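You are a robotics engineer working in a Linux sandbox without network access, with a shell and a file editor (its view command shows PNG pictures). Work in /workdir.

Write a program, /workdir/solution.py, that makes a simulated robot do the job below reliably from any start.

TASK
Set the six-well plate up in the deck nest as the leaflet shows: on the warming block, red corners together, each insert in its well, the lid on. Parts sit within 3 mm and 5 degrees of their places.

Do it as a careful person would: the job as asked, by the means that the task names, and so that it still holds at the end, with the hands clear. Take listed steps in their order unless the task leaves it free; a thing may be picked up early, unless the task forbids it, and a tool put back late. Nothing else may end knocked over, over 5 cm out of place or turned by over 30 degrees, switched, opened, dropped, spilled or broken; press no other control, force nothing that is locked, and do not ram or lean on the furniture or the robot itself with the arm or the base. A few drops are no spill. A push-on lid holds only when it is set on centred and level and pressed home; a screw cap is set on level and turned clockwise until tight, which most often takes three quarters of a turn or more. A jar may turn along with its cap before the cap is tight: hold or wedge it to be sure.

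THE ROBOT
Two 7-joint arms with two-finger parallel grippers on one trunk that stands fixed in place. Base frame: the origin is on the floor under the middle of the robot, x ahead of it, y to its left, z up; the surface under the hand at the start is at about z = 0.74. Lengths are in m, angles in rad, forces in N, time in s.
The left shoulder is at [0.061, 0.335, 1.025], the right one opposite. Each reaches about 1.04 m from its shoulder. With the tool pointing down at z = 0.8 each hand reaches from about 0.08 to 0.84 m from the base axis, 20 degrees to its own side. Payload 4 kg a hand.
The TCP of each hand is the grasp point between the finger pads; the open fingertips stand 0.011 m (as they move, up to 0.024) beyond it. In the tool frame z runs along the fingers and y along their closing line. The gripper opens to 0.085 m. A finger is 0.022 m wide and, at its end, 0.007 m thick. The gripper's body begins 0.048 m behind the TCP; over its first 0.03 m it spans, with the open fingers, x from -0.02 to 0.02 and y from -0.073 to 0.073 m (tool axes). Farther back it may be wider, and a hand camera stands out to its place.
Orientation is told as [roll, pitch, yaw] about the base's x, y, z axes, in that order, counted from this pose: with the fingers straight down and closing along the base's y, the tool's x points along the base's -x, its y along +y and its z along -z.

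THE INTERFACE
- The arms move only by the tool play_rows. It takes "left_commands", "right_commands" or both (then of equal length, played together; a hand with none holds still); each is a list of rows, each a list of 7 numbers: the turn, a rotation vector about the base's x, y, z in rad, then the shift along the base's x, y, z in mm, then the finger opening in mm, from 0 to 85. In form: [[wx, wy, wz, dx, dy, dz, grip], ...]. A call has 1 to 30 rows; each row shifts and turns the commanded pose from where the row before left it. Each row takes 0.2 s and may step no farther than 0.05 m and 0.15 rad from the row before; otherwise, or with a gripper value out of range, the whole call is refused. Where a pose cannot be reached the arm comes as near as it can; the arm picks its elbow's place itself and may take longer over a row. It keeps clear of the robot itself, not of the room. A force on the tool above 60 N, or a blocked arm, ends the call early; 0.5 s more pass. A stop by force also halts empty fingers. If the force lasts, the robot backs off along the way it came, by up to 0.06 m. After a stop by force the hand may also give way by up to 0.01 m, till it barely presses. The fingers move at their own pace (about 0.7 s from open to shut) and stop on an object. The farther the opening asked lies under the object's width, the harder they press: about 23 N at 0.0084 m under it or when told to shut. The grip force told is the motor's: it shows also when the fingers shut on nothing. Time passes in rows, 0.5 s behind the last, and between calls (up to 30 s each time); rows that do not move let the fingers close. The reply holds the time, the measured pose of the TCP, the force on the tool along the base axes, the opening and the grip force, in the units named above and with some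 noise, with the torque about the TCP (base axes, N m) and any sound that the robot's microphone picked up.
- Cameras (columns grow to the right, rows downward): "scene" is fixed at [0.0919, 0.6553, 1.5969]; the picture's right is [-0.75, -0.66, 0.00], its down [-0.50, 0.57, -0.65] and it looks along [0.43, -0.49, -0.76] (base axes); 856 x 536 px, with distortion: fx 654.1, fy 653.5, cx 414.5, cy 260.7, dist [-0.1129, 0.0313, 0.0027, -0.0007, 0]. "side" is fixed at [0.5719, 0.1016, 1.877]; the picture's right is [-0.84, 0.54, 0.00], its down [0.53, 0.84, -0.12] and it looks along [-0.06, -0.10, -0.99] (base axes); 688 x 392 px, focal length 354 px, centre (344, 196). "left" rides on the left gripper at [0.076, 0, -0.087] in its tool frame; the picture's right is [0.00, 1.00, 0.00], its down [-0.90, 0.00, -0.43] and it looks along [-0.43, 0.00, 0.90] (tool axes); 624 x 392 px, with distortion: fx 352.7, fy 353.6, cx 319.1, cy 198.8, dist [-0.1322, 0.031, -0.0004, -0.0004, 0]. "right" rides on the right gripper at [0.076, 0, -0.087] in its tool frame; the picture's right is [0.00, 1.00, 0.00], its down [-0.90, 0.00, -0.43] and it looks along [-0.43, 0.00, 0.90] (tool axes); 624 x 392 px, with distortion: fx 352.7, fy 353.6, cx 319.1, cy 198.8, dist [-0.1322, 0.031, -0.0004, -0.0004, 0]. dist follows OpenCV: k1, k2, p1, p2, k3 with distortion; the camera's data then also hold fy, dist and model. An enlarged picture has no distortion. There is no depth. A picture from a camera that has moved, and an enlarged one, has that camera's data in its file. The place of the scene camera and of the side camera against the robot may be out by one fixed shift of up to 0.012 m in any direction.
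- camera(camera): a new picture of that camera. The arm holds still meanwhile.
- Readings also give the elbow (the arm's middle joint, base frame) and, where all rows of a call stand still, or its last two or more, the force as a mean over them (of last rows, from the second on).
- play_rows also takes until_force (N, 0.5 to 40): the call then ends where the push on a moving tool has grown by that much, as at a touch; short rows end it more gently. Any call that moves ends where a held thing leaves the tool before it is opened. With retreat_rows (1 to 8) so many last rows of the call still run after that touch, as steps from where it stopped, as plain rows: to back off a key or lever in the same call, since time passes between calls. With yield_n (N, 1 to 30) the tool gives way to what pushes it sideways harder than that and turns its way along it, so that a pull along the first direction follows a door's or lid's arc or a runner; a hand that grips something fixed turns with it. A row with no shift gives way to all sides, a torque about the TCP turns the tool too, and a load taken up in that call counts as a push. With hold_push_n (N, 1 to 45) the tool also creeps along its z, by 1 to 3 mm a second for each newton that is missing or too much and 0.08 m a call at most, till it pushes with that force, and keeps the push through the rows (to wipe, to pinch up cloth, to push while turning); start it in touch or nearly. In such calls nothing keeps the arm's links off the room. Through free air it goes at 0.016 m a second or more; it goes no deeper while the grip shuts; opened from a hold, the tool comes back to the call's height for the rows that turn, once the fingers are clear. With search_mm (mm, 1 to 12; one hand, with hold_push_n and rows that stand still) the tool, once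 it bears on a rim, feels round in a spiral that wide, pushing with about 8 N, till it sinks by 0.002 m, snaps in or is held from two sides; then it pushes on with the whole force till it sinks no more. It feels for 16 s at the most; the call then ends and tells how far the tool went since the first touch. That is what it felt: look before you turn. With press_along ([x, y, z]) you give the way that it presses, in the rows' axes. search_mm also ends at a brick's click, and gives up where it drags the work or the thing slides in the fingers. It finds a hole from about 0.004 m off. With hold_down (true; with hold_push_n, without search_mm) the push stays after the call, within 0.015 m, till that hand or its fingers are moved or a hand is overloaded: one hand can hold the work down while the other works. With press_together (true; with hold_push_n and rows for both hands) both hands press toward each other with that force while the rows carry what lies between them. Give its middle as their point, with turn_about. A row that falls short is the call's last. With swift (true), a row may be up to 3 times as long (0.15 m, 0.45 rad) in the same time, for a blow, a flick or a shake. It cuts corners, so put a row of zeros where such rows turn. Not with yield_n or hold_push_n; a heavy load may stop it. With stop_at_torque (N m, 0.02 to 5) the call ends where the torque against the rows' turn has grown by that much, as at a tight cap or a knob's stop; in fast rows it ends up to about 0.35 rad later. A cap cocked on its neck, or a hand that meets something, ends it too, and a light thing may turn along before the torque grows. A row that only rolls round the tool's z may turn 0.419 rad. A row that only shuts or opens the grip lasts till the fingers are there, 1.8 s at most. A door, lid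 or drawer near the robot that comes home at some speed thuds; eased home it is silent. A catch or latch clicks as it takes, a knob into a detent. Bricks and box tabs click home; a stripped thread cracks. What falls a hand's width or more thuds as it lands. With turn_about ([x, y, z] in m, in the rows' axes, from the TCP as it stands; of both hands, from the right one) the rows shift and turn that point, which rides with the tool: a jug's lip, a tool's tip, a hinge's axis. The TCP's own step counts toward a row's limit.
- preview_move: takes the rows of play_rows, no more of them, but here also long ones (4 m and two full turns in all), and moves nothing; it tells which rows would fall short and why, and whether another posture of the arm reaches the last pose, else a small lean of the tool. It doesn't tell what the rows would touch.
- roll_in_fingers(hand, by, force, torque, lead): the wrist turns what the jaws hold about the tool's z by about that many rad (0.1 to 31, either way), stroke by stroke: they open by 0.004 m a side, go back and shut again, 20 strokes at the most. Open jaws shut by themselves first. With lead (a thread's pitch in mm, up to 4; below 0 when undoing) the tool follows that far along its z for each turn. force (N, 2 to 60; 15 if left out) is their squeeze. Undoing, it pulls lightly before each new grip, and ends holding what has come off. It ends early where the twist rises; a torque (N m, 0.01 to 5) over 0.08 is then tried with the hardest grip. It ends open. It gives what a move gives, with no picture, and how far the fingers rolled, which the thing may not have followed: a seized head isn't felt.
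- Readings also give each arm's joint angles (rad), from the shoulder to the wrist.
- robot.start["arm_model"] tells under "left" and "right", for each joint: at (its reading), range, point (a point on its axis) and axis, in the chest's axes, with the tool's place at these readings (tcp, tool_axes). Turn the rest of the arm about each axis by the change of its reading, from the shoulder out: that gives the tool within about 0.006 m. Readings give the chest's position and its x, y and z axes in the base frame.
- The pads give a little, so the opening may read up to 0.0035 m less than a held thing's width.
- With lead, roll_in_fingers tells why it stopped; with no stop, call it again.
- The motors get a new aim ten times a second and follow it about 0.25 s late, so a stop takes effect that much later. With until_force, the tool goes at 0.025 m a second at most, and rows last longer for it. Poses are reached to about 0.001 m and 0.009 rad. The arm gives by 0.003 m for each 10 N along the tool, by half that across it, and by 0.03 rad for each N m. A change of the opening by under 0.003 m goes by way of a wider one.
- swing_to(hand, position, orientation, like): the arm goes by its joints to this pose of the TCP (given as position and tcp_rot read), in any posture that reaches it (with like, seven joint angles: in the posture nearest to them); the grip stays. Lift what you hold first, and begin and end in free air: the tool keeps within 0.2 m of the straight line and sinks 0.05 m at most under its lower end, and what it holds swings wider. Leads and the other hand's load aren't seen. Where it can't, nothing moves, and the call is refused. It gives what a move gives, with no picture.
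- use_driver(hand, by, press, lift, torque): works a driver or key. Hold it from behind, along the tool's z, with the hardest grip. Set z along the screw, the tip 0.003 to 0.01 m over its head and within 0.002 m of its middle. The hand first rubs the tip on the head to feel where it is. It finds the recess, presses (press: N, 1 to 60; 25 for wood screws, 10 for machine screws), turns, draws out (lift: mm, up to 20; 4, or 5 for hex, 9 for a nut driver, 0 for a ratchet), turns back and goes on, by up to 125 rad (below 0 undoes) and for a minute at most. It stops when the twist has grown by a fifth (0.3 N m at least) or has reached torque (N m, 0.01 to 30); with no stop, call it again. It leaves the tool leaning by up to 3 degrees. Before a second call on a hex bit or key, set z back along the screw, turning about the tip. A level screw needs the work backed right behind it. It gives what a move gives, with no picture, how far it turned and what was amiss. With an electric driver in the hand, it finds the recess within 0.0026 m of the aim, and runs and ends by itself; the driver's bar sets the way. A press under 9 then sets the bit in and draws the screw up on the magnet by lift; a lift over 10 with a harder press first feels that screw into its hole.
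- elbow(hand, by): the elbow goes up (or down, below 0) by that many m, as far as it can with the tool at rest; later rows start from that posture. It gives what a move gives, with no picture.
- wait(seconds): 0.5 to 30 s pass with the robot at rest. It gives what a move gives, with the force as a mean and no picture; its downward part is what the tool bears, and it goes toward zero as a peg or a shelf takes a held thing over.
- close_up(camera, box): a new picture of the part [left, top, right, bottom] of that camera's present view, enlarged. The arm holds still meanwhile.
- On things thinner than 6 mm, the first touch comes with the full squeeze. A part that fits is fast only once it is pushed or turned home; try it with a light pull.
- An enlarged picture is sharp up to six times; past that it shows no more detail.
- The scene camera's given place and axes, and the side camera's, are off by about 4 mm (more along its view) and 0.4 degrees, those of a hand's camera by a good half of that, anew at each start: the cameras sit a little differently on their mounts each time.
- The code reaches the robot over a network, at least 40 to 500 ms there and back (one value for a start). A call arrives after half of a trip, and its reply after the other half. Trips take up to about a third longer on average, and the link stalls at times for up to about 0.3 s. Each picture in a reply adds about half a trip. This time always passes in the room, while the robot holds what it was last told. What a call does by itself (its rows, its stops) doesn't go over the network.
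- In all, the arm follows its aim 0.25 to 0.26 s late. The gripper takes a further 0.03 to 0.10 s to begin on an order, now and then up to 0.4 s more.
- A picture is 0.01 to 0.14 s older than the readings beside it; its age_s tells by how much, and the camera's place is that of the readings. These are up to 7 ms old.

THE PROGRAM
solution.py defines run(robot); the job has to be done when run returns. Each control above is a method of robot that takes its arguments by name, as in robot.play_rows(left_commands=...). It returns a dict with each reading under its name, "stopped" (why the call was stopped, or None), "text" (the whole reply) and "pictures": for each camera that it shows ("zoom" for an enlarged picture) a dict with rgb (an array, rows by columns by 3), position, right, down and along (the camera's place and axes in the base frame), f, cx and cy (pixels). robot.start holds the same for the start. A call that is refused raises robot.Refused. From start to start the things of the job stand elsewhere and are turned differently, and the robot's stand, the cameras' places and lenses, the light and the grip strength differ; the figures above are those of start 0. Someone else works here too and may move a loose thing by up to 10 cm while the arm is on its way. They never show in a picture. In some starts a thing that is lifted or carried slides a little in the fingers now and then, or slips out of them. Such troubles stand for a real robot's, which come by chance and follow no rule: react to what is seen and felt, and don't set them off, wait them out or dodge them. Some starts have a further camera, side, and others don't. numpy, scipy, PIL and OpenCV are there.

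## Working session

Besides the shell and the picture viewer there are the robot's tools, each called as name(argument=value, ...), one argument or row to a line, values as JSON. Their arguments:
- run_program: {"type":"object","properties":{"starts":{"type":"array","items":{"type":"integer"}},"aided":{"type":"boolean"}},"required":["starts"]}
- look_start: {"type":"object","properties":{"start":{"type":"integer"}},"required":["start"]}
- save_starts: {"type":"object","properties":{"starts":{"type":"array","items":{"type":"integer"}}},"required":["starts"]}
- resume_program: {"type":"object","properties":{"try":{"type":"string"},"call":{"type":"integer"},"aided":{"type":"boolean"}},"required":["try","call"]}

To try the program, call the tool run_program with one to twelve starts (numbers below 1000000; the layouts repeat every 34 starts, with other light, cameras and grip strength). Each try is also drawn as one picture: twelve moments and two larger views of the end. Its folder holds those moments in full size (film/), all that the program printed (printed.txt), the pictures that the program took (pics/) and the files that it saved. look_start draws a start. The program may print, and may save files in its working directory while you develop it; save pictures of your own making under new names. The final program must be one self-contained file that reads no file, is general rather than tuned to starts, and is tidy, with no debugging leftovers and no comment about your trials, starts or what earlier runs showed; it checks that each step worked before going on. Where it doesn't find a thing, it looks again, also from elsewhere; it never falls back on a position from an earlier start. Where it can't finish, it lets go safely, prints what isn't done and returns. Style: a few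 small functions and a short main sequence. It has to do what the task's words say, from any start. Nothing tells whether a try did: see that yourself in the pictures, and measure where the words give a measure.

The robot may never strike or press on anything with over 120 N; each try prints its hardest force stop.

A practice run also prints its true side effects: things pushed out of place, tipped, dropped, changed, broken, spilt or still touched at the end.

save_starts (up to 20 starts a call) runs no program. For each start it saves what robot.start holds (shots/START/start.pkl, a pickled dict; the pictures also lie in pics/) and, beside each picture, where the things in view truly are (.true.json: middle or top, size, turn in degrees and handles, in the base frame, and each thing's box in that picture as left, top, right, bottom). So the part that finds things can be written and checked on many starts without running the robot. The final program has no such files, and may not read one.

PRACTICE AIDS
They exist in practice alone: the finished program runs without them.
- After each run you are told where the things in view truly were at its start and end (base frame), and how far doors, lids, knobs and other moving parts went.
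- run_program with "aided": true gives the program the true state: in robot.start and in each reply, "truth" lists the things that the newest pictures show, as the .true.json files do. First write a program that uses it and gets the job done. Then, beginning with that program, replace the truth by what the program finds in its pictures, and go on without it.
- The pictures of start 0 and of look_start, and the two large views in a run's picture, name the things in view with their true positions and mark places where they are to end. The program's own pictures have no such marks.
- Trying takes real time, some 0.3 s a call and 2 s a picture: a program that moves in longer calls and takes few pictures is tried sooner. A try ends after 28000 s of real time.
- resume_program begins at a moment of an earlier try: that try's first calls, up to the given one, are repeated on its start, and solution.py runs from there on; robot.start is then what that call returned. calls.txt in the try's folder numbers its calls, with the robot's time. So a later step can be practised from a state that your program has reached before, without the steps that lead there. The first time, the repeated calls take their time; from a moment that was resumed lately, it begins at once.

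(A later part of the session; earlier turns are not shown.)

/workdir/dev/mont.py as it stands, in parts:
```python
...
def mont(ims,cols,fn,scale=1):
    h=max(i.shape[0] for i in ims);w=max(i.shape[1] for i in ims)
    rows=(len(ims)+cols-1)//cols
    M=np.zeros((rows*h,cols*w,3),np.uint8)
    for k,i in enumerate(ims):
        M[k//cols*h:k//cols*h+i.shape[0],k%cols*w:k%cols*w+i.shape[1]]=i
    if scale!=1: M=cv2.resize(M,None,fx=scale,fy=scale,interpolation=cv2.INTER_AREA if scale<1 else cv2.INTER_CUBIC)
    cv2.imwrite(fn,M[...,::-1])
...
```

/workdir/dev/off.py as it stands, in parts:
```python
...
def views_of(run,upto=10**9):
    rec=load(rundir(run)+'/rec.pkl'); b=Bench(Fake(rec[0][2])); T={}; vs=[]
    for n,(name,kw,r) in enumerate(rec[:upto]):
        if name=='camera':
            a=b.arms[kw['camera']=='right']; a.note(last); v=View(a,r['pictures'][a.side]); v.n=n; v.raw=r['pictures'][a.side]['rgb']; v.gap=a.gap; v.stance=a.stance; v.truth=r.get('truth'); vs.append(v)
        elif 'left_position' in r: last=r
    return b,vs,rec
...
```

```bash
cd /workdir; cat solution.py; for f in wrap.py off.py dims.py pics.py geo.py; do echo "=== $f"; cat dev/$f; done
```

```text
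import sys; sys.path.insert(0,'/workdir/dev')
from wrap import *
import importlib, main as m
def run(robot):
    importlib.reload(m); r=Rec(robot); instrument(m,r); m.run(r)
=== wrap.py
import sys,pickle,time,traceback; sys.path.insert(0,'/workdir/dev')
import numpy as np
np.set_printoptions(precision=1,suppress=True,floatmode='fixed',linewidth=200)
class Rec:
    def __init__(s,robot):
        s.robot=robot; s.start=robot.start; s.Refused=robot.Refused; s.f=open('rec.pkl','wb'); s.n=0; s.last=robot.start
        pickle.dump(('start',{},{k:v for k,v in robot.start.items() if k!='pictures'}),s.f)
    def __getattr__(s,name):
        def call(**kw):
            r=getattr(s.robot,name)(**kw); s.n+=1
            if 'clock' in r and 'left_position' in r: s.last=r
            pickle.dump((name,kw,r),s.f); s.f.flush(); return r
        return call
def load(fn):
    out=[]; f=open(fn,'rb')
    while True:
        try: out.append(pickle.load(f))
        except EOFError: return out
def fr(f):
    if f is None: return 'None'
    return f"({f[0,3]*1000:.1f},{f[1,3]*1000:.1f},{f[2,3]*1000:.1f} y{np.degrees(np.arctan2(f[1,0],f[0,0])):.1f} t{np.degrees(np.arccos(min(1,f[2,2]))):.1f})"
def st(q): return 'None' if q is None else str(np.r_[q[:3]*1000,np.degrees(q[3:])])
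def instrument(m,r,fn='log.txt'):
    LOG=open(fn,'w'); t0=time.process_time()
    def say(*a): print(f'[{r.n} {time.process_time()-t0:.0f}]',*a,file=LOG,flush=True)
    def hook(o,name,after):
        f=getattr(o,name)
        def g(*a,**k):
            n=r.n; out=f(*a,**k); after(out,*a,n0=n) if name=='creep' else after(out,*a); return out
        setattr(o,name,g)
    def pr(*a): say('PRINT',*a); print(r.n,*a)
    m.print=pr
    def truth(t):
        T=r.last.get('truth') or []
        T=T['things'] if isinstance(T,dict) else T
        return [(x['centre'],x['yaw'],x['tilt']) for x in T if t.name.split()[0] in x['name']]
    last={}
    def fitted(out,*a): last.setdefault('s',[]).append(out[0])
    def top(): s=last.pop('s',[0]); return round(max(s),2)
    hook(m,'fit',fitted)
    hook(m,'calibrate',lambda o,b:say('calibrated',top(),fr(b.nest.frame),[fr(x.frame) for x in b.boards]))
    hook(m,'find_parts',lambda o,b:(top(),say('parts',[(x.name[:3],fr(x.frame)) for x in b.parts])))
    hook(m,'find',lambda o,b,t:(top(),say('found',t.name,fr(t.frame))))
    hook(m,'plan_next',lambda p,b,t:say('PLAN',t.name,fr(t.frame),p.arm.side,'cost',round(p.cost,2),round(p.grip.cost,2),p.grip.width,st(p.stance),'->',fr(p.target)))
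    hook(m,'measure',lambda o,t,f,*a:say('  measure',t.name,top(),fr(f),fr(o)))
    def ml(o,arm):
        d=arm.held@arm.grip.frame; z=m.inverse(arm.grip.frame)[:3,2]; zz=arm.held[:3,2]
        ref=min((m.inverse(t@arm.grip.frame) for t in m.turns(arm.load.kind)),key=lambda f:np.abs(f-arm.held).sum())
        say('  load',top(),'shift',round(o*1000,1),(arm.held[:3,3]-ref[:3,3])*1000,np.degrees(m.Rotation.from_matrix(arm.held[:3,:3]@ref[:3,:3].T).as_rotvec()),'gap',round(arm.gap,1))
    hook(m,'measure_load',ml)
    hook(m.Arm,'creep',lambda o,arm,goal,*a,n0=0:say('  creep',r.n-n0,'touch' if o else 'there',st(arm.stance-goal),r.last[arm.side+'_wrist_force']))
    hook(m,'inspect',lambda o,b,a,t:say('  seated',[int(x.seated) for x in b.parts]))
    return say
=== off.py
import sys,time,glob; sys.path.insert(0,'/workdir/dev')
from wrap import *
import main as m
from main import *
from mont import mont
class Fake:
    def __init__(s,start): s.start=start
def rundir(run): return sorted(glob.glob(f'/workdir/runs/{run}'))[-1]
def views_of(run,upto=10**9):
    rec=load(rundir(run)+'/rec.pkl'); b=Bench(Fake(rec[0][2])); T={}; vs=[]
    for n,(name,kw,r) in enumerate(rec[:upto]):
        if name=='camera':
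            a=b.arms[kw['camera']=='right']; a.note(last); v=View(a,r['pictures'][a.side]); v.n=n; v.raw=r['pictures'][a.side]['rgb']; v.gap=a.gap; v.stance=a.stance; v.truth=r.get('truth'); vs.append(v)
        elif 'left_position' in r: last=r
    return b,vs,rec
def calib(b,vs,nest,shape=None,slack=[0.01, 0.01, 0.02 * MM, 1e-4, 1e-4, 0.05],reaches=(12,8,5,3,2,1.5,1.5)):
    def place(change, view):
        mount = pose(*change.reshape(3, 6)[b.arms.index(view.arm)])
        return view.frame @ inverse(mount) @ inverse(view.frame) @ nest @ pose(*change[12:])
    score, change = fit(shape or NEST.shape, vs, place, ([3 * MM] * 3 + [0.007] * 3) * 2 + slack, reaches)
    for arm, mount in zip(b.arms, change.reshape(3, 6)): arm.mount = arm.mount @ pose(*mount)
    return score,nest@pose(*change[12:]),change
def draw(view,shape,frame,sc=2,col=(0,255,0),im=None):
    if im is None: im=cv2.resize(view.raw,None,fx=sc,fy=sc,interpolation=cv2.INTER_CUBIC)
    idx=shape.seen_from(carry(inverse(frame),view.frame[:3,3])); U=view.pixels(carry(frame,shape.points[idx])); U=U[view.shows(U)]
    for u in U: cv2.circle(im,tuple(((u+.5)*sc-.5).round().astype(int)),0 if sc<4 else 1,col,-1)
    return im
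def crop(view,shape,frame,sc=3,size=600):
    im=draw(view,shape,frame,sc); c=(view.pixels(carry(frame,(shape.low+shape.high)/2))*sc)
    return cv2.getRectSubPix(im,(size,size),(round(c[0])+.5,round(c[1])+.5))
def yaw(f): return np.degrees(np.arctan2(f[1,0],f[0,0]))
def show(f): return f"({f[0,3]*1000:.1f},{f[1,3]*1000:.1f},{f[2,3]*1000:.1f},{yaw(f):.1f})"
=== dims.py
from off import *
from scipy.spatial import cKDTree
def nest(d,step=2.5):
    g=d
    return Shape([box((-g['bx'],g['bx']),(-g['by'],g['by']),(g['b0'],g['bz'])), box((-g['dx'],g['dx']),(-g['dy'],g['dy']),(g['d0'],g['d1']),g['f']),
      *mirrored(np.r_[box((g['ix'],g['ox']),(g['ly'],g['oy']),(g['d1'],g['pc'])),box((g['ix']+g['c'],g['ox']),(g['ly'],g['oy']),[g['pz']])]),
      *mirrored(np.r_[box((g['lx'],g['ix']),(g['iy'],g['oy']),(g['d1'],g['pc'])),box((g['lx'],g['ix']),(g['iy']+g['c'],g['oy']),[g['pz']])])],step=step)
def feats(s): 
    t=s.tangents; return np.c_[s.points*1000,3*t*t,3*t*np.roll(t,1,1),2*(s.left+s.right)]
def derivs(make,d,keys):
    s=make(d); D=[]
    for k in keys:
        s2=make({**d,k:d[k]+.05},.25); j=cKDTree(feats(s2)).query(feats(s))[1]; e=s2.points[j]-s.points
        e-=s2.tangents[j]*np.sum(e*s2.tangents[j],1)[:,None]; e/=.05
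        e[np.linalg.norm(e,axis=1)>2.5*MM]=0; D.append(e)
    return s,np.array(D)
def solve(make,d,keys,groups,iters=(2.5,2,1.5,1.5,1.5),prior=1.0):
    """groups: list of dict(views, place(change,view), slack, change)"""
    d0=dict(d)
    for reach in iters:
        s,D=derivs(make,d,keys); tree=cKDTree(s.points)
        n=len(keys)+sum(len(g['slack']) for g in groups); J=[];R=[];W=[]; o=len(keys); B=[]
        for gi,g in enumerate(groups):
            g['o']=o; sl=np.array(g['slack']); 
            for v in g['views']:
                F=g['place'](g['change'],v); P,U,A,S=v.match(s,F,reach)
                if not len(P): continue
                idx=tree.query(P)[1]
                res=lambda F,P: np.sum((v.pixels(carry(F,P))-U)*A,1)
                r=res(F,P); j=np.zeros((len(P),n))
                for k in range(len(keys)): j[:,k]=(res(F,P+D[k][idx]*.01)-r)*100*prior
                for k in range(len(sl)):
                    c=g['change'].copy(); c[k]+=sl[k]*1e-3; j[:,o+k]=(res(g['place'](c,v),P)-r)*1e3
                st=(v.sample((U+1.5*A)[None])[0]-v.sample((U-1.5*A)[None])[0]).mean(1)
                J.append(j);R.append(r);W.append(S*np.clip(abs(st)/15,.15,1)); B+= [(gi*2+(v.arm.side=='right'),x) for x in np.tanh(st/15)]
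            o+=len(sl)
        J=np.concatenate(J);R=np.concatenate(R);W=np.concatenate(W);B=np.array(B)
        cur=np.r_[[(d[k]-d0[k])/prior for k in keys],*[g['change']/g['slack'] for g in groups]]; x=np.zeros(n)
        for _ in range(8):
            w=W/(1+((R+J@x)/(.35*reach))**2)**2/(.5*reach)**2; H=J.T*w@J+np.eye(n); x=-np.linalg.solve(H,J.T*w@R+cur)
        for k,key in enumerate(keys): d[key]+=x[k]*prior
        for g in groups: g['change']=g['change']+x[g['o']:g['o']+len(g['slack'])]*g['slack']
        e=R+J@x; print(reach,'score',round(np.sum(W*np.exp(-(e/.8)**2))/W.sum(),3),'bias',[round(np.sum((w*e*B[:,1])[B[:,0]==i])/np.sum((w*B[:,1]**2)[B[:,0]==i]),2) for i in np.unique(B[:,0])][:16])
    sd=np.sqrt(np.diag(np.linalg.inv(H)))[:len(keys)]*prior
    print(', '.join(f"{k}={d[k]:.2f}±{s:.2f}" for k,s in zip(keys,sd)))
    return d
NESTS={0:(.56,.12),1:(.56,-.03),2:(.66,-.03),3:(.56,.07),5:(.66,.02),19:(.66,.02),17:(.66,.12),21:(.61,.07)}
if __name__=='__main__':
    groups=[]
    for run in sys.argv[1:]:
        b,vs,rec=views_of(run,75); N=pose(*NESTS[int(run.split('start')[1])],.74,yaw=-np.pi/2)
        calib(b,vs[6:18],N,slack=[1e-6]*6)
        def place(c,v,b=b,N=N): return v.frame@inverse(pose(*c.reshape(2,6)[b.arms.index(v.arm)]))@inverse(v.frame)@N
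        groups.append(dict(views=[v for v in vs[:18] if v.shows(v.pixels(carry(N,NEST.shape.points))).mean()>.5],place=place,slack=([3*MM]*3+[.007]*3)*2,change=np.zeros(12),b=b))
    d=dict(bx=100,by=78,b0=0,bz=6,dx=75.5,dy=54.5,d0=34,d1=46.2,f=2,ix=65,ox=73,ly=25,oy=51.7,pc=58,c=2.5,pz=61,lx=45,iy=43.7)
    solve(nest,d,list(d),groups)
    for g in groups:
        for a,c in zip(g['b'].arms,g['change'].reshape(2,6)):
            E=inverse(CAMERA_MOUNT)@a.mount@pose(*c); print(c*1000,E[:3,3]*1000,Rotation.from_matrix(E[:3,:3]).as_rotvec()*1000)
=== pics.py
import sys; sys.path.insert(0,'/workdir/dev')
from wrap import load
from mont import mont
import cv2,glob
run=glob.glob(f'/workdir/runs/{sys.argv[1]}*')[0]; a,b=int(sys.argv[2]),int(sys.argv[3])
ims=[]
for n,(name,kw,r) in enumerate(load(run+'/rec.pkl')):
    if name=='camera' and a<=n<=b:
        im=r['pictures'][kw['camera']]['rgb'].copy(); cv2.putText(im,f"{n} {kw['camera']}",(5,20),0,.6,(255,255,0),2); ims.append(im)
mont(ims,int(sys.argv[4]) if len(sys.argv)>4 else 3,'/workdir/dev/a.png',float(sys.argv[5]) if len(sys.argv)>5 else 1)
=== geo.py
import numpy as np, cv2, pickle, json
def proj(pic,P):
    P=np.asarray(P,float)-pic['position']
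    z=P@pic['along']; x=P@pic['right']/z; y=P@pic['down']/z
    if 'dist' in pic:
        k1,k2,p1,p2,k3=pic['dist']; r2=x*x+y*y; g=1+k1*r2+k2*r2*r2+k3*r2**3
        x,y=x*g+2*p1*x*y+p2*(r2+2*x*x), y*g+p1*(r2+2*y*y)+2*p2*x*y
    return np.stack([x*pic['f']+pic['cx'],y*pic.get('fy',pic['f'])+pic['cy']],-1)
def ray(pic,uv):
    uv=np.asarray(uv,float)
    K=np.array([[pic['f'],0,pic['cx']],[0,pic.get('fy',pic['f']),pic['cy']],[0,0,1]])
    n=cv2.undistortPoints(uv.reshape(-1,1,2),K,np.array(pic.get('dist',[0,0,0,0,0]),float)).reshape(uv.shape)
    return n[...,:1]*pic['right']+n[...,1:]*pic['down']+pic['along']
def hit(pic,uv,z):
    d=ray(pic,uv); return pic['position']+d*((z-pic['position'][2])/d[...,2:])
def ortho(pic,z,x0,x1,y0,y1,res):
    xs=np.arange(x1,x0,-res); ys=np.arange(y1,y0,-res)
    X,Y=np.meshgrid(xs,ys,indexing='ij')
    uv=proj(pic,np.stack([X,Y,np.full_like(X,z)],-1)).astype(np.float32)
    return cv2.remap(pic['rgb'],uv[...,0],uv[...,1],cv2.INTER_CUBIC)
def loadpic(fn):
    d=json.load(open(fn+'.json'))
    d={k:(np.array(v) if isinstance(v,list) else v) for k,v in d.items()}
    d['rgb']=np.ascontiguousarray(cv2.imread(fn+'.png')[...,::-1]); return d
def truth(s):
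    T={}
    for c in ['scene','left','right','side']:
        d=json.load(open(f'/workdir/shots/{s}/pics/000_{c}.true.json'))
        for t in d['things']: T[(t['name'],tuple(t['centre']))]=t
    return list(T.values())
```

```bash
cd /workdir; cat runs/010_start1/log.txt | cut -c1-200; ls runs/010_start1 runs/010_start1/film | head -40
```

```text
[66 18]   creep 5 touch [ 0.6  1.4 18.7 -0.1 -0.0  0.1] [-0.2, 0.0, -0.2]
[67 21] calibrated 0.71 (560.0,-29.8,738.7 y-89.9 t0.0) ['(752.0,-3.4,740.2 y-82.3 t0.0)', '(764.9,-762.5,740.0 y-89.8 t0.0)']
[67 46] parts [('war', '(421.7,88.5,738.3 y107.0 t0.1)'), ('pla', '(586.6,204.5,738.0 y56.5 t0.1)'), ('blu', '(669.0,-4.0,738.7 y-2.2 t0.0)'), ('blu', '(552.7,-186.6,738.5 y9.1 t0.0)'), ('yel', '(338.
[67 46] PLAN warming block (421.7,88.5,738.3 y107.0 t0.1) right cost 0.38 0.0 50 [421.7  88.5 762.1   0.1  -0.0 -73.0] -> (560.1,-29.8,784.7 y-89.9 t0.0)
[70 47]   measure warming block 0.61 (421.7,88.5,738.3 y107.0 t0.1) (422.3,88.3,737.6 y107.0 t0.1)
[77 47]   creep 7 there [-0.3 -0.8  0.6  0.1 -0.1 -0.1] [0.4, 1.0, 0.4]
[82 47]   load 0.68 shift 3.4 [-0.0  0.3 -0.3] [-0.5 -1.9 -0.2] gap 49.9
[89 47]   creep 7 touch [ 0.4 -0.7 13.8 -0.3 -0.2 -0.0] [-1.0, -2.4, -1.4]
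[97 47]   creep 7 touch [-0.5 -1.1  9.6  0.2  0.5  0.1] [1.1, -2.4, -1.5]
[101 47]   creep 3 touch [-0.7 -0.7 13.2 -0.0 -0.2  0.1] [1.6, -1.7, -2.7]
[106 48]   load 0.67 shift 5.9 [-0.0  0.1 -2.2] [-0.5 -5.6 -0.2] gap 49.9
[109 48]   load 0.68 shift 11.7 [1.2 0.1 2.0] [-0.6  1.1 -0.1] gap 49.9
[112 49]   load 0.68 shift 11.7 [-0.1  0.2 -2.1] [-0.6 -5.6 -0.2] gap 49.9
[126 49]   creep 14 touch [ 0.9  0.2 11.5  0.1  0.0  0.1] [-1.0, 0.6, -1.4]
[130 49]   creep 3 touch [-0.2 -0.3 11.6 -0.3  0.0 -0.0] [0.7, 0.3, -2.7]
[132 49]   creep 1 touch [-0.5  0.2 11.4 -0.2 -0.0 -0.0] [1.9, 0.9, -2.0]
[137 50]   load 0.77 shift 11.7 [1.2 0.2 1.8] [-0.7  1.2 -0.2] gap 49.9
[140 50]   load 0.67 shift 11.4 [-0.2  0.3 -1.9] [-0.7 -5.7 -0.1] gap 49.9
[143 51]   load 0.75 shift 11.6 [1.2 0.2 1.8] [-0.8  1.3 -0.2] gap 49.9
[148 51]   creep 5 touch [ 1.2 -0.7 16.0  0.0  0.1  0.0] [0.0, 1.0, -2.2]
[152 51]   creep 3 touch [-0.2  0.5 14.3  0.0  0.1  0.0] [0.2, -0.1, -2.4]
[155 51]   creep 2 touch [ 0.1  0.9 14.3  0.0  0.1  0.0] [-0.2, -1.0, -2.2]
[160 52]   load 0.65 shift 12.5 [-0.2  0.1 -2.7] [-0.8 -5.7 -0.2] gap 49.9
[160 52] PRINT Trying again: the warming block cannot be set down as it is held.
[163 53]   load 0.72 shift 12.1 [1.2 0.4 1.2] [-0.8  1.6 -0.2] gap 49.9
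[166 53]   load 0.68 shift 10.3 [-0.4  1.2 -0.8] [-0.8 -5.8 -0.1] gap 49.9
[169 54]   load 0.7 shift 10.4 [1.2 0.5 1.2] [-0.7  1.6 -0.2] gap 49.9
[182 54]   creep 13 touch [-0.1  0.0  2.5  0.1 -0.1  0.1] [1.0, 0.2, -2.4]
[193 56] found warming block (384.9,70.8,737.9 y90.3 t0.0)
[193 56] PLAN warming block (384.9,70.8,737.9 y90.3 t0.0) right cost 0.43 0.0 50 [384.9  70.8 761.7  -0.0  -0.0 -89.7] -> (560.1,-29.8,784.7 y-89.9 t0.0)
[197 56]   measure warming block 0.64 (384.9,70.8,737.9 y90.3 t0.0) (384.7,70.1,737.4 y90.4 t0.0)
[206 56]   creep 9 there [ 0.4  0.2  0.2 -0.4  0.2  0.3] [0.4, -0.4, 0.1]
[211 57]   load 0.78 shift 2.7 [-0.2  0.1  1.4] [-0.4  1.4  0.4] gap 50.2
[220 57]   creep 9 touch [ 1.2  0.8 14.7  0.1 -0.1  0.3] [-0.5, -0.1, -2.0]
[226 57]   creep 5 touch [-0.2  0.4  1.3  0.1  0.1 -0.1] [-0.8, -0.7, -1.8]
[232 58]   measure warming block 0.74 (560.1,-29.8,784.7 y-89.9 t0.0) (559.9,-29.8,783.1 y-89.9 t0.4)
[232 58]   seated [1, 0, 0, 0, 0, 0, 0, 0, 0]
[232 58] PLAN plate (586.6,204.5,738.0 y56.5 t0.1) left cost 0.31 0.0 80.5 [586.6 204.6 758.1  -0.0   0.1  56.5] -> (560.1,-29.8,794.7 y-89.9 t0.0)
[236 58]   measure plate 0.76 (586.6,204.5,738.0 y56.5 t0.1) (587.0,204.5,738.1 y56.5 t0.0)
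[243 58]   creep 7 there [ 0.3  0.5 -0.6 -0.1  0.3  0.4] [0.6, 0.4, 0.0]
[250 60]   load 0.65 shift 0.8 [0.3 0.1 0.7] [-0.0 -0.3  0.3] gap 80.5
[259 60]   creep 9 touch [-0.8  0.7  5.3  0.2 -0.0  0.1] [0.4, -2.6, 1.4]
[262 60]   creep 2 touch [-0.2 -1.0  2.8  0.1 -0.1 -0.3] [-1.0, 1.2, -0.2]
[268 60]   measure plate 0.81 (560.1,-29.8,794.7 y-89.9 t0.0) (559.8,-30.5,794.1 y-90.1 t0.3)
[268 60]   seated [1, 1, 0, 0, 0, 0, 0, 0, 0]
[268 61] PLAN blue insert (669.0,-4.0,738.7 y-2.2 t0.0) left cost 0.57 0.0 28.5 [669.0  -4.0 780.5  -0.0  -0.0 177.8] -> (579.4,8.5,799.1 y-90.1 t0.0)
[271 61]   measure blue insert 0.8 (669.0,-4.0,738.7 y-2.2 t0.0) (669.0,-4.3,738.8 y-1.8 t0.0)
[282 61]   creep 11 there [ 0.1 -0.7  0.3 -0.4  0.1  0.1] [0.2, -0.2, -0.2]
[287 62]   load 0.77 shift 1.0 [-0.3  0.2  0.6] [-0.4  0.1  0.1] gap 28.7
[296 62]   creep 9 touch [-1.0 -0.1  3.8  0.0  0.2 -0.1] [0.0, -0.2, -0.3]
[302 62]   measure blue insert 0.8 (579.4,8.5,799.1 y-90.1 t0.0) (578.4,8.5,799.5 y-90.5 t0.0)
[302 63]   seated [1, 1, 1, 0, 0, 0, 0, 0, 0]
[302 63] PLAN blue insert (552.7,-186.6,738.5 y9.1 t0.0) right cost 0.48 0.0 28.5 [ 552.7 -186.7  780.3    0.0    0.0  -80.9] -> (540.2,-30.5,799.1 y-90.1 t0.0)
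[306 64]   measure blue insert 0.73 (552.7,-186.6,738.5 y9.1 t0.0) (552.8,-186.7,738.5 y8.5 t0.0)
[316 64]   creep 10 there [-0.5 -0.8  0.6  0.0 -0.2 -0.4] [-0.3, -0.6, -0.6]
[321 65]   load 0.72 shift 0.6 [1.2 0.1 0.6] [ 0.0  0.6 -0.3] gap 29.0
[331 65]   creep 10 touch [-0.3 -0.9  3.4  0.2  0.1  0.3] [0.4, 0.0, 0.6]
[337 65]   measure blue insert 0.84 (579.4,8.5,799.1 y-90.1 t0.0) (578.2,8.2,799.4 y-90.5 t0.3)
[337 65]   measure blue insert 0.82 (540.2,-30.5,799.1 y-90.1 t0.0) (539.9,-31.4,799.6 y-90.2 t0.6)
[337 66]   seated [1, 1, 1, 1, 0, 0, 0, 0, 0]
[337 67] PLAN yellow insert (338.1,-340.6,738.6 y5.7 t0.0) right cost 1.82 0.0 28.5 [ 338.1 -340.6  780.4   -0.0    0.0 -114.3] -> (579.3,-30.6,799.1 y-90.1 t0.0)
[340 67]   measure yellow insert 0.04 (338.1,-340.6,738.6 y5.7 t0.0) None
[340 67] PRINT Trying again: the yellow insert is no longer where it was.
[347 68] found yellow insert (268.2,-370.9,738.9 y10.4 t0.0)
[347 70] PLAN yellow insert (268.2,-370.9,738.9 y10.4 t0.0) right cost 1.96 0.0 28.5 [ 268.2 -370.9  780.7   -0.0    0.0 -109.6] -> (579.3,-30.6,799.1 y-90.1 t0.0)
[350 70]   measure yellow insert 0.74 (268.2,-370.9,738.9 y10.4 t0.0) (268.0,-370.6,738.7 y11.4 t0.0)
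[395 70] PRINT Trying again: the right arm does not come to rest on its aim.
[402 72] found yellow insert (267.8,-370.7,738.3 y-0.4 t0.0)
[402 89] PLAN yellow insert (267.8,-370.7,738.3 y-0.4 t0.0) right cost 2.22 0.75 28.5 [ 266.5 -372.0  782.3   -0.0   17.2 -135.4] -> (579.3,-30.6,799.1 y-90.1 t0.0)
[406 89]   measure yellow insert 0.83 (267.8,-370.7,738.3 y-0.4 t0.0) (268.2,-370.8,738.3 y-0.7 t0.0)
[451 89] PRINT Trying again: the right arm does not come to rest on its aim.
[458 90] found yellow insert (268.0,-371.0,738.6 y-0.1 t0.0)
[458 105] PLAN yellow insert (268.0,-371.0,738.6 y-0.1 t0.0) right cost 2.25 0.75 28.5 [ 266.3 -371.4  782.6   -0.0   17.2 -165.1] -> (579.3,-30.6,799.1 y-90.1 t0.0)
[462 105]   measure yellow insert 0.87 (268.0,-371.0,738.6 y-0.1 t0.0) (268.5,-370.5,738.6 y0.4 t0.0)
[507 106] PRINT Trying again: the right arm does not come to rest on its aim.
[513 107] found yellow insert (268.2,-371.0,738.4 y-0.1 t0.0)
[513 108] PLAN yellow insert (268.2,-371.0,738.4 y-0.1 t0.0) right cost 2.15 0.0 28.5 [ 268.2 -371.0  780.2   -0.0    0.0  -75.1] -> (579.3,-30.6,799.1 y-90.1 t0.0)
[516 108]   measure yellow insert 0.74 (268.2,-371.0,738.4 y-0.1 t0.0) (268.1,-370.9,738.5 y-0.9 t0.0)
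[561 108] PRINT Trying again: the right arm does not come to rest on its aim.
[568 109] found yellow insert (267.8,-370.8,738.7 y-0.8 t0.0)
[568 110] PLAN yellow insert (267.8,-370.8,738.7 y-0.8 t0.0) right cost 2.22 0.0 28.5 [ 267.8 -370.8  780.5   -0.0   -0.0 -195.8] -> (579.3,-30.6,799.1 y-90.1 t0.0)
[572 110]   measure yellow insert 0.78 (267.8,-370.8,738.7 y-0.8 t0.0) (268.1,-370.8,738.5 y0.1 t0.0)
[617 110] PRINT Trying again: the right arm does not come to rest on its aim.
[624 112] found yellow insert (268.0,-370.9,738.4 y0.9 t0.0)
[624 126] PLAN yellow insert (268.0,-370.9,738.4 y0.9 t0.0) right cost 2.51 0.75 28.5 [ 267.6 -372.6  782.4   -0.0   17.2 -104.1] -> (579.3,-30.6,799.1 y-90.1 t0.0)
[627 127]   measure yellow insert 0.75 (268.0,-370.9,738.4 y0.9 t0.0) (268.4,-370.5,738.5 y1.6 t0.0)
[636 127]   creep 9 there [ 0.4  0.0  0.6  0.1 -0.0  0.1] [0.1, -0.1, 0.2]
[642 128]   load 0.77 shift 0.7 [-0.2  0.0  0.7] [0.1 0.0 0.2] gap 28.4
[652 128]   creep 10 touch [ 0.6 -0.0  3.5 -0.0  0.2  0.1] [-0.1, -0.4, 0.3]
[658 128]   measure blue insert 0.8 (579.4,8.5,799.1 y-90.1 t0.0) (578.7,7.7,799.5 y-90.0 t0.1)
[658 128]   measure blue insert 0.83 (540.2,-30.5,799.1 y-90.1 t0.0) (540.5,-32.1,799.9 y-90.1 t0.3)
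[658 129]   measure yellow insert 0.89 (579.3,-30.6,799.1 y-90.1 t0.0) (580.2,-30.7,799.3 y-90.2 t0.5)
[658 129]   seated [1, 1, 1, 1, 1, 0, 0, 0, 0]
[658 129] PLAN yellow insert (378.6,-249.1,738.3 y6.0 t0.0) right cost 0.68 0.0 28.5 [ 378.6 -249.1  780.1   -0.0   -0.0 -204.0] -> (540.1,-69.6,799.1 y-90.1 t0.0)
[661 129]   measure yellow insert 0.76 (378.6,-249.1,738.3 y6.0 t0.0) (378.0,-248.8,738.4 y6.9 t0.0)
[674 129]   creep 13 there [ 0.2 -0.7 -0.4  0.0  0.1 -0.2] [0.0, 0.4, 0.3]
[679 130]   load 0.73 shift 0.4 [-0.3  0.1  0.5] [ 0.0  0.0 -0.1] gap 28.0
[688 131]   creep 9 touch [ 0.2  0.7  3.7 -0.2  0.2  0.4] [0.8, 0.9, -0.2]
[694 131]   measure blue insert 0.77 (579.4,8.5,799.1 y-90.1 t0.0) (578.3,8.5,799.0 y-90.1 t0.1)
[694 131]   measure blue insert 0.82 (540.2,-30.5,799.1 y-90.1 t0.0) (539.8,-31.9,799.3 y-90.2 t0.7)
[694 132]   measure yellow insert 0.82 (579.3,-30.6,799.1 y-90.1 t0.0) (579.4,-30.1,799.2 y-89.8 t0.4)
[694 132]   measure yellow insert 0.83 (540.1,-69.6,799.1 y-90.1 t0.0) (540.3,-69.4,799.7 y-90.0 t0.5)
[694 132]   seated [1, 1, 1, 1, 1, 1, 0, 0, 0]
[694 154] PLAN green insert (421.3,-47.5,738.4 y4.6 t0.0) right cost 2.13 0.75 28.5 [ 421.2  -45.7  782.4   -0.0   17.2 -265.4] -> (579.2,-69.7,799.0 y-90.1 t0.0)
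[697 154]   measure green insert 0.73 (421.3,-47.5,738.4 y4.6 t0.0) (421.2,-47.4,738.5 y4.1 t0.0)
[707 154]   creep 10 there [ 0.3  0.4 -0.6 -0.3 -0.0 -0.1] [0.2, 0.8, 0.3]
[712 156]   load 0.72 shift 0.5 [0.8 0.3 0.7] [-0.5  0.1  0.3] gap 27.6
[720 156]   creep 8 touch [-0.2  0.8  3.5  0.0 -0.1 -0.0] [0.7, -0.3, 0.8]
[726 156]   measure blue insert 0.84 (579.4,8.5,799.1 y-90.1 t0.0) (578.6,7.8,799.6 y-89.8 t0.3)
[726 156]   measure blue insert 0.82 (540.2,-30.5,799.1 y-90.1 t0.0) (540.5,-32.0,799.7 y-90.0 t0.8)
[726 157]   measure yellow insert 0.81 (579.3,-30.6,799.1 y-90.1 t0.0) (579.9,-30.6,799.4 y-90.3 t0.3)
[726 157]   measure yellow insert 0.82 (540.1,-69.6,799.1 y-90.1 t0.0) (540.7,-69.2,799.6 y-89.7 t0.3)
[726 157]   measure green insert 0.86 (579.2,-69.7,799.0 y-90.1 t0.0) (579.3,-68.8,799.5 y-90.0 t0.3)
[726 157]   seated [1, 1, 1, 1, 1, 1, 1, 0, 0]
[726 161] PLAN green insert (441.0,-111.8,738.8 y10.2 t0.0) right cost 1.67 0.0 28.5 [ 441.0 -111.8  780.6   -0.0   -0.0 -184.8] -> (540.3,8.6,799.1 y-90.1 t0.0)
[729 161]   measure green insert 0.72 (441.0,-111.8,738.8 y10.2 t0.0) (440.8,-111.8,738.6 y10.3 t0.0)
[740 161]   creep 11 there [-0.6 -0.5 -0.0  0.0  0.1  0.0] [0.0, 0.5, 0.1]
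[745 162]   load 0.79 shift 0.6 [0.3 0.1 0.3] [-0.0  0.2  0.0] gap 29.2
[758 163]   creep 13 touch [-1.1  0.2  3.4 -0.2  0.2 -0.2] [-0.2, 0.2, 0.2]
[764 163]   measure blue insert 0.82 (579.4,8.5,799.1 y-90.1 t0.0) (578.4,8.3,799.5 y-90.3 t0.7)
[764 163]   measure blue insert 0.77 (540.2,-30.5,799.1 y-90.1 t0.0) (540.3,-32.1,799.8 y-90.1 t1.3)
[764 163]   measure yellow insert 0.86 (579.3,-30.6,799.1 y-90.1 t0.0) (579.8,-30.2,799.6 y-90.0 t0.3)
[764 164]   measure yellow insert 0.86 (540.1,-69.6,799.1 y-90.1 t0.0) (540.6,-69.3,799.3 y-90.0 t0.3)
[764 164]   measure green insert 0.81 (579.2,-69.7,799.0 y-90.1 t0.0) (579.1,-68.4,799.6 y-90.0 t0.3)
[764 164]   measure green insert 0.82 (540.3,8.6,799.1 y-90.1 t0.0) (539.6,9.1,799.7 y-90.8 t0.2)
[764 164]   seated [1, 1, 1, 1, 1, 1, 1, 1, 0]
[764 166] PLAN lid (771.8,-299.0,738.7 y17.6 t0.0) right cost 1.07 0.38 14 [ 770.9 -299.3  798.7   -0.0    8.6 -162.4] -> (559.8,-30.6,799.6 y-90.1 t0.0)
[767 166]   measure lid 0.43 (771.8,-299.0,738.7 y17.6 t0.0) (772.1,-298.7,738.4 y17.8 t0.0)
[776 166]   creep 9 there [-0.6 -0.0 -0.1  0.2 -0.2  0.2] [-0.8, -0.5, -0.5]
[781 167]   load 0.51 shift 5.9 [1.0 0.0 3.5] [ 0.2  2.0 -0.3] gap 13.9
[784 169]   load 0.52 shift 1.1 [1.7 0.1 3.4] [ 0.3  2.1 -0.6] gap 13.9
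[789 169]   creep 5 touch [-0.5  0.7 16.4  0.1  0.1  0.2] [-0.6, 0.1, 0.5]
[792 169]   creep 2 touch [-0.3  0.0 16.0  0.1  0.3 -0.1] [-0.2, 0.5, 0.1]
[794 169]   creep 1 touch [-0.6  0.1 16.1  0.1  0.2 -0.1] [-0.3, -0.5, -0.4]
[799 170]   load 0.45 shift 1.7 [2.6 0.0 3.2] [ 0.3  1.4 -0.6] gap 13.9
[809 170]   creep 10 touch [-0.0 -0.2 15.9  0.1  0.0  0.3] [-0.4, 0.1, -0.3]
[811 170]   creep 1 touch [ 0.5  1.8 15.5  0.1  0.0  0.3] [-0.3, 2.5, -1.8]
[820 170]   creep 8 touch [ 0.4 -1.0  5.0 -0.2 -0.1  0.0] [0.6, 1.8, 0.9]
[825 171]   load 0.48 shift 4.9 [ 3.8 -0.1  2.1] [ 0.4  4.6 -0.4] gap 13.9
[828 172]   load 0.49 shift 2.7 [ 2.1 -0.1  2.2] [ 0.4  5.6 -0.5] gap 13.9
[836 172]   creep 8 touch [ 1.1 -0.4 18.1  0.1 -0.2  0.1] [0.4, 0.4, -0.5]
[839 172]   creep 2 touch [-0.5 -0.5 15.2  0.1 -0.2  0.1] [-1.3, 0.5, 1.1]
[841 172]   creep 1 touch [-0.4  0.1 16.1  0.1 -0.0  0.1] [0.1, 0.0, -1.2]
[846 173]   load 0.46 shift 5.8 [5.1 0.1 1.1] [ 0.3  3.4 -0.7] gap 13.9
[849 175]   load 0.45 shift 4.5 [ 2.5 -0.1  2.6] [0.2 4.2 0.0] gap 13.9
[852 176]   load 0.47 shift 2.4 [ 3.5 -0.3  2.3] [0.3 3.3 0.4] gap 13.9
[863 176]   creep 11 touch [-0.1 -0.2  3.4 -0.0 -0.2  0.0] [0.4, 0.3, 0.5]
[869 176]   measure lid 0.61 (559.8,-30.6,799.6 y-90.1 t0.0) (560.6,-29.6,804.5 y-89.7 t2.9)
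[869 176]   seated [1, 1, 1, 1, 1, 1, 1, 1, 0]
[875 179] found lid (559.2,-30.3,800.1 y90.2 t0.0)
[875 180] PLAN lid (559.2,-30.3,800.1 y90.2 t0.0) left cost 1.22 0.0 14 [559.2 -30.3 858.7  -0.0  -0.0  90.2] -> (559.8,-30.6,799.6 y-90.1 t0.0)
[879 180]   measure lid 0.51 (559.2,-30.3,800.1 y90.2 t0.0) (559.0,-31.4,799.9 y90.3 t0.0)
[891 180]   creep 12 there [-0.8 -0.4 -0.5  0.1  0.3 -0.3] [-0.3, -0.1, -0.4]
[896 181]   load 0.5 shift 1.0 [-1.0 -0.1 -0.0] [ 0.1 -0.1  0.0] gap 14.2
[906 181]   creep 10 touch [ 0.0 -0.6 17.1 -0.0  0.0  0.1] [0.0, 0.2, 0.0]
[912 181]   creep 5 touch [ 1.4 -0.4  3.1  0.2  0.1  0.1] [-0.3, 0.3, -0.4]
[918 182]   measure lid 0.63 (559.8,-30.6,799.6 y-90.1 t0.0) (559.4,-31.4,800.6 y-89.8 t2.3)
[918 182]   seated [1, 1, 1, 1, 1, 1, 1, 1, 0]
[925 185] found lid (560.4,-31.5,799.5 y90.2 t0.0)
[925 185] PLAN lid (560.4,-31.5,799.5 y90.2 t0.0) left cost 1.26 0.0 14 [560.4 -31.5 858.0   0.0  -0.0  90.2] -> (559.8,-30.6,799.6 y-90.1 t0.0)
[929 186]   measure lid 0.53 (560.4,-31.5,799.5 y90.2 t0.0) (561.1,-31.4,799.7 y90.1 t0.0)
[935 186]   creep 6 there [-0.2  0.1 -0.2  0.1 -0.1  0.0] [1.2, 0.3, -0.2]
[940 187]   load 0.51 shift 0.4 [-0.0 -0.1  0.0] [ 0.2 -0.0  0.1] gap 13.8
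[948 187]   creep 8 touch [ 0.2 -0.4 17.3  0.2 -0.1 -0.3] [-0.7, -0.6, 0.0]
[953 187]   creep 4 touch [ 1.0 -0.4  3.2 -0.1 -0.1 -0.3] [1.2, -0.7, -0.2]
[959 188]   measure lid 0.66 (559.8,-30.6,799.6 y-90.1 t0.0) (560.8,-30.8,798.5 y-90.8 t2.5)
[959 188]   seated [1, 1, 1, 1, 1, 1, 1, 1, 0]
[966 191] found lid (560.5,-29.8,800.2 y90.1 t0.0)
[966 191] PLAN lid (560.5,-29.8,800.2 y90.1 t0.0) left cost 1.22 0.0 14 [560.5 -29.8 858.8   0.0   0.0  90.1] -> (559.8,-30.6,799.6 y-90.1 t0.0)
[970 192]   measure lid 0.69 (560.5,-29.8,800.2 y90.1 t0.0) (560.2,-30.9,799.9 y89.8 t0.0)
[983 192]   creep 13 there [-0.2  0.8 -0.3  0.1  0.3  0.3] [-0.3, 0.1, -0.7]
[988 193]   load 0.47 shift 0.5 [ 0.2 -0.1  0.0] [ 0.2 -0.4  0.2] gap 14.1
[995 193]   creep 7 touch [-0.3  0.1  3.3  0.1  0.1 -0.3] [0.1, 0.3, -0.7]
[1001 193]   measure lid 0.62 (559.8,-30.6,799.6 y-90.1 t0.0) (560.3,-29.0,797.3 y-90.2 t0.9)
[1001 193]   seated [1, 1, 1, 1, 1, 1, 1, 1, 0]
[1008 197] found lid (559.8,-29.9,800.0 y89.7 t0.0)
[1008 197] PLAN lid (559.8,-29.9,800.0 y89.7 t0.0) left cost 1.23 0.0 14 [559.8 -29.9 858.6  -0.0  -0.0  89.7] -> (559.8,-30.6,799.6 y-90.1 t0.0)
[1012 198]   measure lid 0.62 (559.8,-29.9,800.0 y89.7 t0.0) (559.4,-30.8,799.6 y89.8 t0.0)
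[1024 198]   creep 12 there [ 0.0  0.0  0.5 -0.1 -0.1 -0.1] [-0.7, 0.0, 0.9]
[1029 199]   load 0.4 shift 6.6 [ 1.8 -0.2  3.3] [0.2 3.1 0.3] gap 13.9
[1032 200]   load 0.51 shift 6.2 [0.3 0.0 0.5] [0.1 0.4 0.2] gap 13.9
[1035 201]   load 0.5 shift 0.8 [0.0 0.1 0.3] [-0.1  0.0  0.1] gap 13.9
[1043 201]   creep 8 touch [ 1.0  0.0 17.1  0.0  0.1 -0.3] [-0.4, 0.2, -0.2]
[1049 201]   creep 5 touch [-0.3 -0.4  3.2 -0.1  0.1  0.2] [-0.3, 0.0, 0.0]
[1055 201]   measure lid 0.63 (559.8,-30.6,799.6 y-90.1 t0.0) (560.8,-31.5,799.5 y-90.5 t2.2)
[1055 201]   seated [1, 1, 1, 1, 1, 1, 1, 1, 0]
[1062 205] found lid (559.8,-31.2,799.9 y90.2 t0.0)
[1062 205] PLAN lid (559.8,-31.2,799.9 y90.2 t0.0) left cost 1.23 0.0 14 [559.8 -31.2 858.5  -0.0  -0.0  90.2] -> (559.8,-30.6,799.6 y-90.1 t0.0)
[1066 206]   measure lid 0.69 (559.8,-31.2,799.9 y90.2 t0.0) (559.7,-31.1,799.7 y90.1 t0.0)
[1077 206]   creep 11 there [ 0.2 -0.4 -0.2  0.0 -0.3 -0.1] [0.3, 0.0, 0.1]
[1082 207]   load 0.45 shift 0.3 [-0.4 -0.0 -0.4] [ 0.1  0.3 -0.1] gap 14.0
[1092 207]   creep 10 touch [ 0.2 -0.6  3.3  0.1  0.0  0.1] [-0.6, 1.6, -0.9]
[1098 208]   measure lid 0.62 (559.8,-30.6,799.6 y-90.1 t0.0) (558.8,-31.4,800.4 y-90.0 t1.5)
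[1098 208]   seated [1, 1, 1, 1, 1, 1, 1, 1, 1]
[1100 208] PRINT The plate is set up.
runs/010_start1:
calls.txt
film
film.png
log.txt
pics
printed.txt
rec.pkl
solution.py

runs/010_start1/film:
00_0s.png
01_49s.png
02_92s.png
03_191s.png
04_264s.png
05_363s.png
06_500s.png
07_727s.png
08_953s.png
09_1177s.png
10_1376s.png
11_1533s.png
```

View /workdir/start0/pics/000_scene.png

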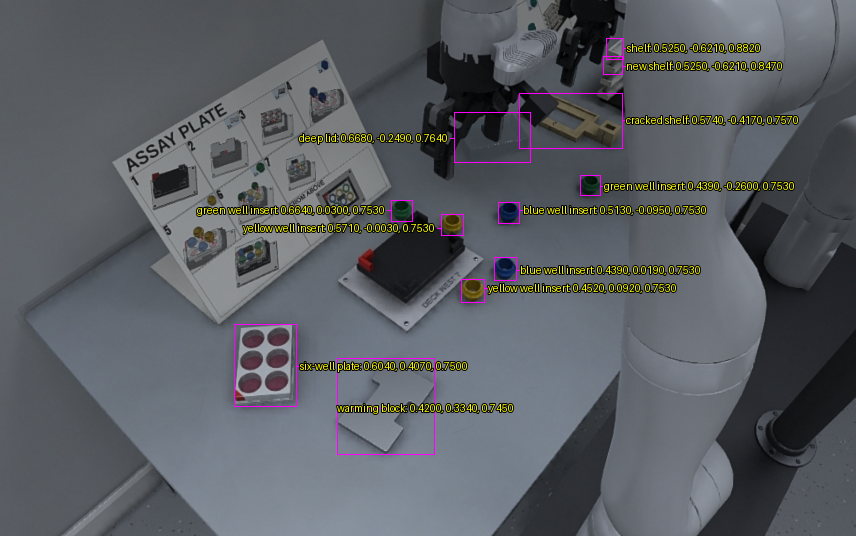

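```bash
cd /workdir/dev; cat > t5.py <<'E'
from off import *
b,vs,rec=views_of('010_start1')
print([(v.n,v.arm.side[0]) for v in vs])
sel=[70,82,211,232,767,781,869,896]
ims=[v.raw for v in vs if v.n in sel]
mont(ims,2,'/workdir/dev/a.png',1.2)
E
python t5.py; cat mont.py
```

```text
[(4, 'l'), (7, 'l'), (10, 'l'), (14, 'r'), (17, 'r'), (20, 'r'), (23, 'r'), (26, 'r'), (29, 'r'), (32, 'r'), (35, 'r'), (38, 'r'), (43, 'l'), (46, 'l'), (49, 'l'), (52, 'l'), (55, 'l'), (58, 'l'), (70, 'r'), (82, 'r'), (106, 'r'), (109, 'r'), (112, 'r'), (137, 'r'), (140, 'r'), (143, 'r'), (160, 'r'), (163, 'r'), (166, 'r'), (169, 'r'), (190, 'l'), (193, 'l'), (197, 'r'), (211, 'r'), (232, 'r'), (236, 'l'), (250, 'l'), (268, 'l'), (271, 'l'), (287, 'l'), (302, 'l'), (306, 'r'), (321, 'r'), (337, 'r'), (340, 'r'), (344, 'r'), (347, 'r'), (350, 'r'), (399, 'r'), (402, 'r'), (406, 'r'), (455, 'r'), (458, 'r'), (462, 'r'), (510, 'r'), (513, 'r'), (516, 'r'), (565, 'r'), (568, 'r'), (572, 'r'), (621, 'r'), (624, 'r'), (627, 'r'), (642, 'r'), (658, 'r'), (661, 'r'), (679, 'r'), (694, 'r'), (697, 'r'), (712, 'r'), (726, 'r'), (729, 'r'), (745, 'r'), (764, 'r'), (767, 'r'), (781, 'r'), (784, 'r'), (799, 'r'), (825, 'r'), (828, 'r'), (846, 'r'), (849, 'r'), (852, 'r'), (869, 'r'), (872, 'r'), (875, 'r'), (879, 'l'), (896, 'l'), (918, 'l'), (922, 'r'), (925, 'r'), (929, 'l'), (940, 'l'), (959, 'l'), (963, 'r'), (966, 'r'), (970, 'l'), (988, 'l'), (1001, 'l'), (1005, 'r'), (1008, 'r'), (1012, 'l'), (1029, 'l'), (1032, 'l'), (1035, 'l'), (1055, 'l'), (1059, 'r'), (1062, 'r'), (1066, 'l'), (1082, 'l'), (1098, 'l')]
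import pickle,cv2,numpy as np,sys
def mont(ims,cols,fn,scale=1):
    h=max(i.shape[0] for i in ims);w=max(i.shape[1] for i in ims)
    rows=(len(ims)+cols-1)//cols
    M=np.zeros((rows*h,cols*w,3),np.uint8)
    for k,i in enumerate(ims):
        M[k//cols*h:k//cols*h+i.shape[0],k%cols*w:k%cols*w+i.shape[1]]=i
    if scale!=1: M=cv2.resize(M,None,fx=scale,fy=scale,interpolation=cv2.INTER_AREA if scale<1 else cv2.INTER_CUBIC)
    cv2.imwrite(fn,M[...,::-1])
if __name__=='__main__':
  for g in range(4):
    ims=[]
    for s in range(g*6,g*6+6):
        st=pickle.load(open(f'shots/{s}/start.pkl','rb'))
        im=st['pictures']['scene']['rgb'].copy()
        cv2.putText(im,str(s),(10,30),0,1,(255,255,0),2)
        ims.append(im)
    mont(ims,2,f'dev/scene{g}.png')
```

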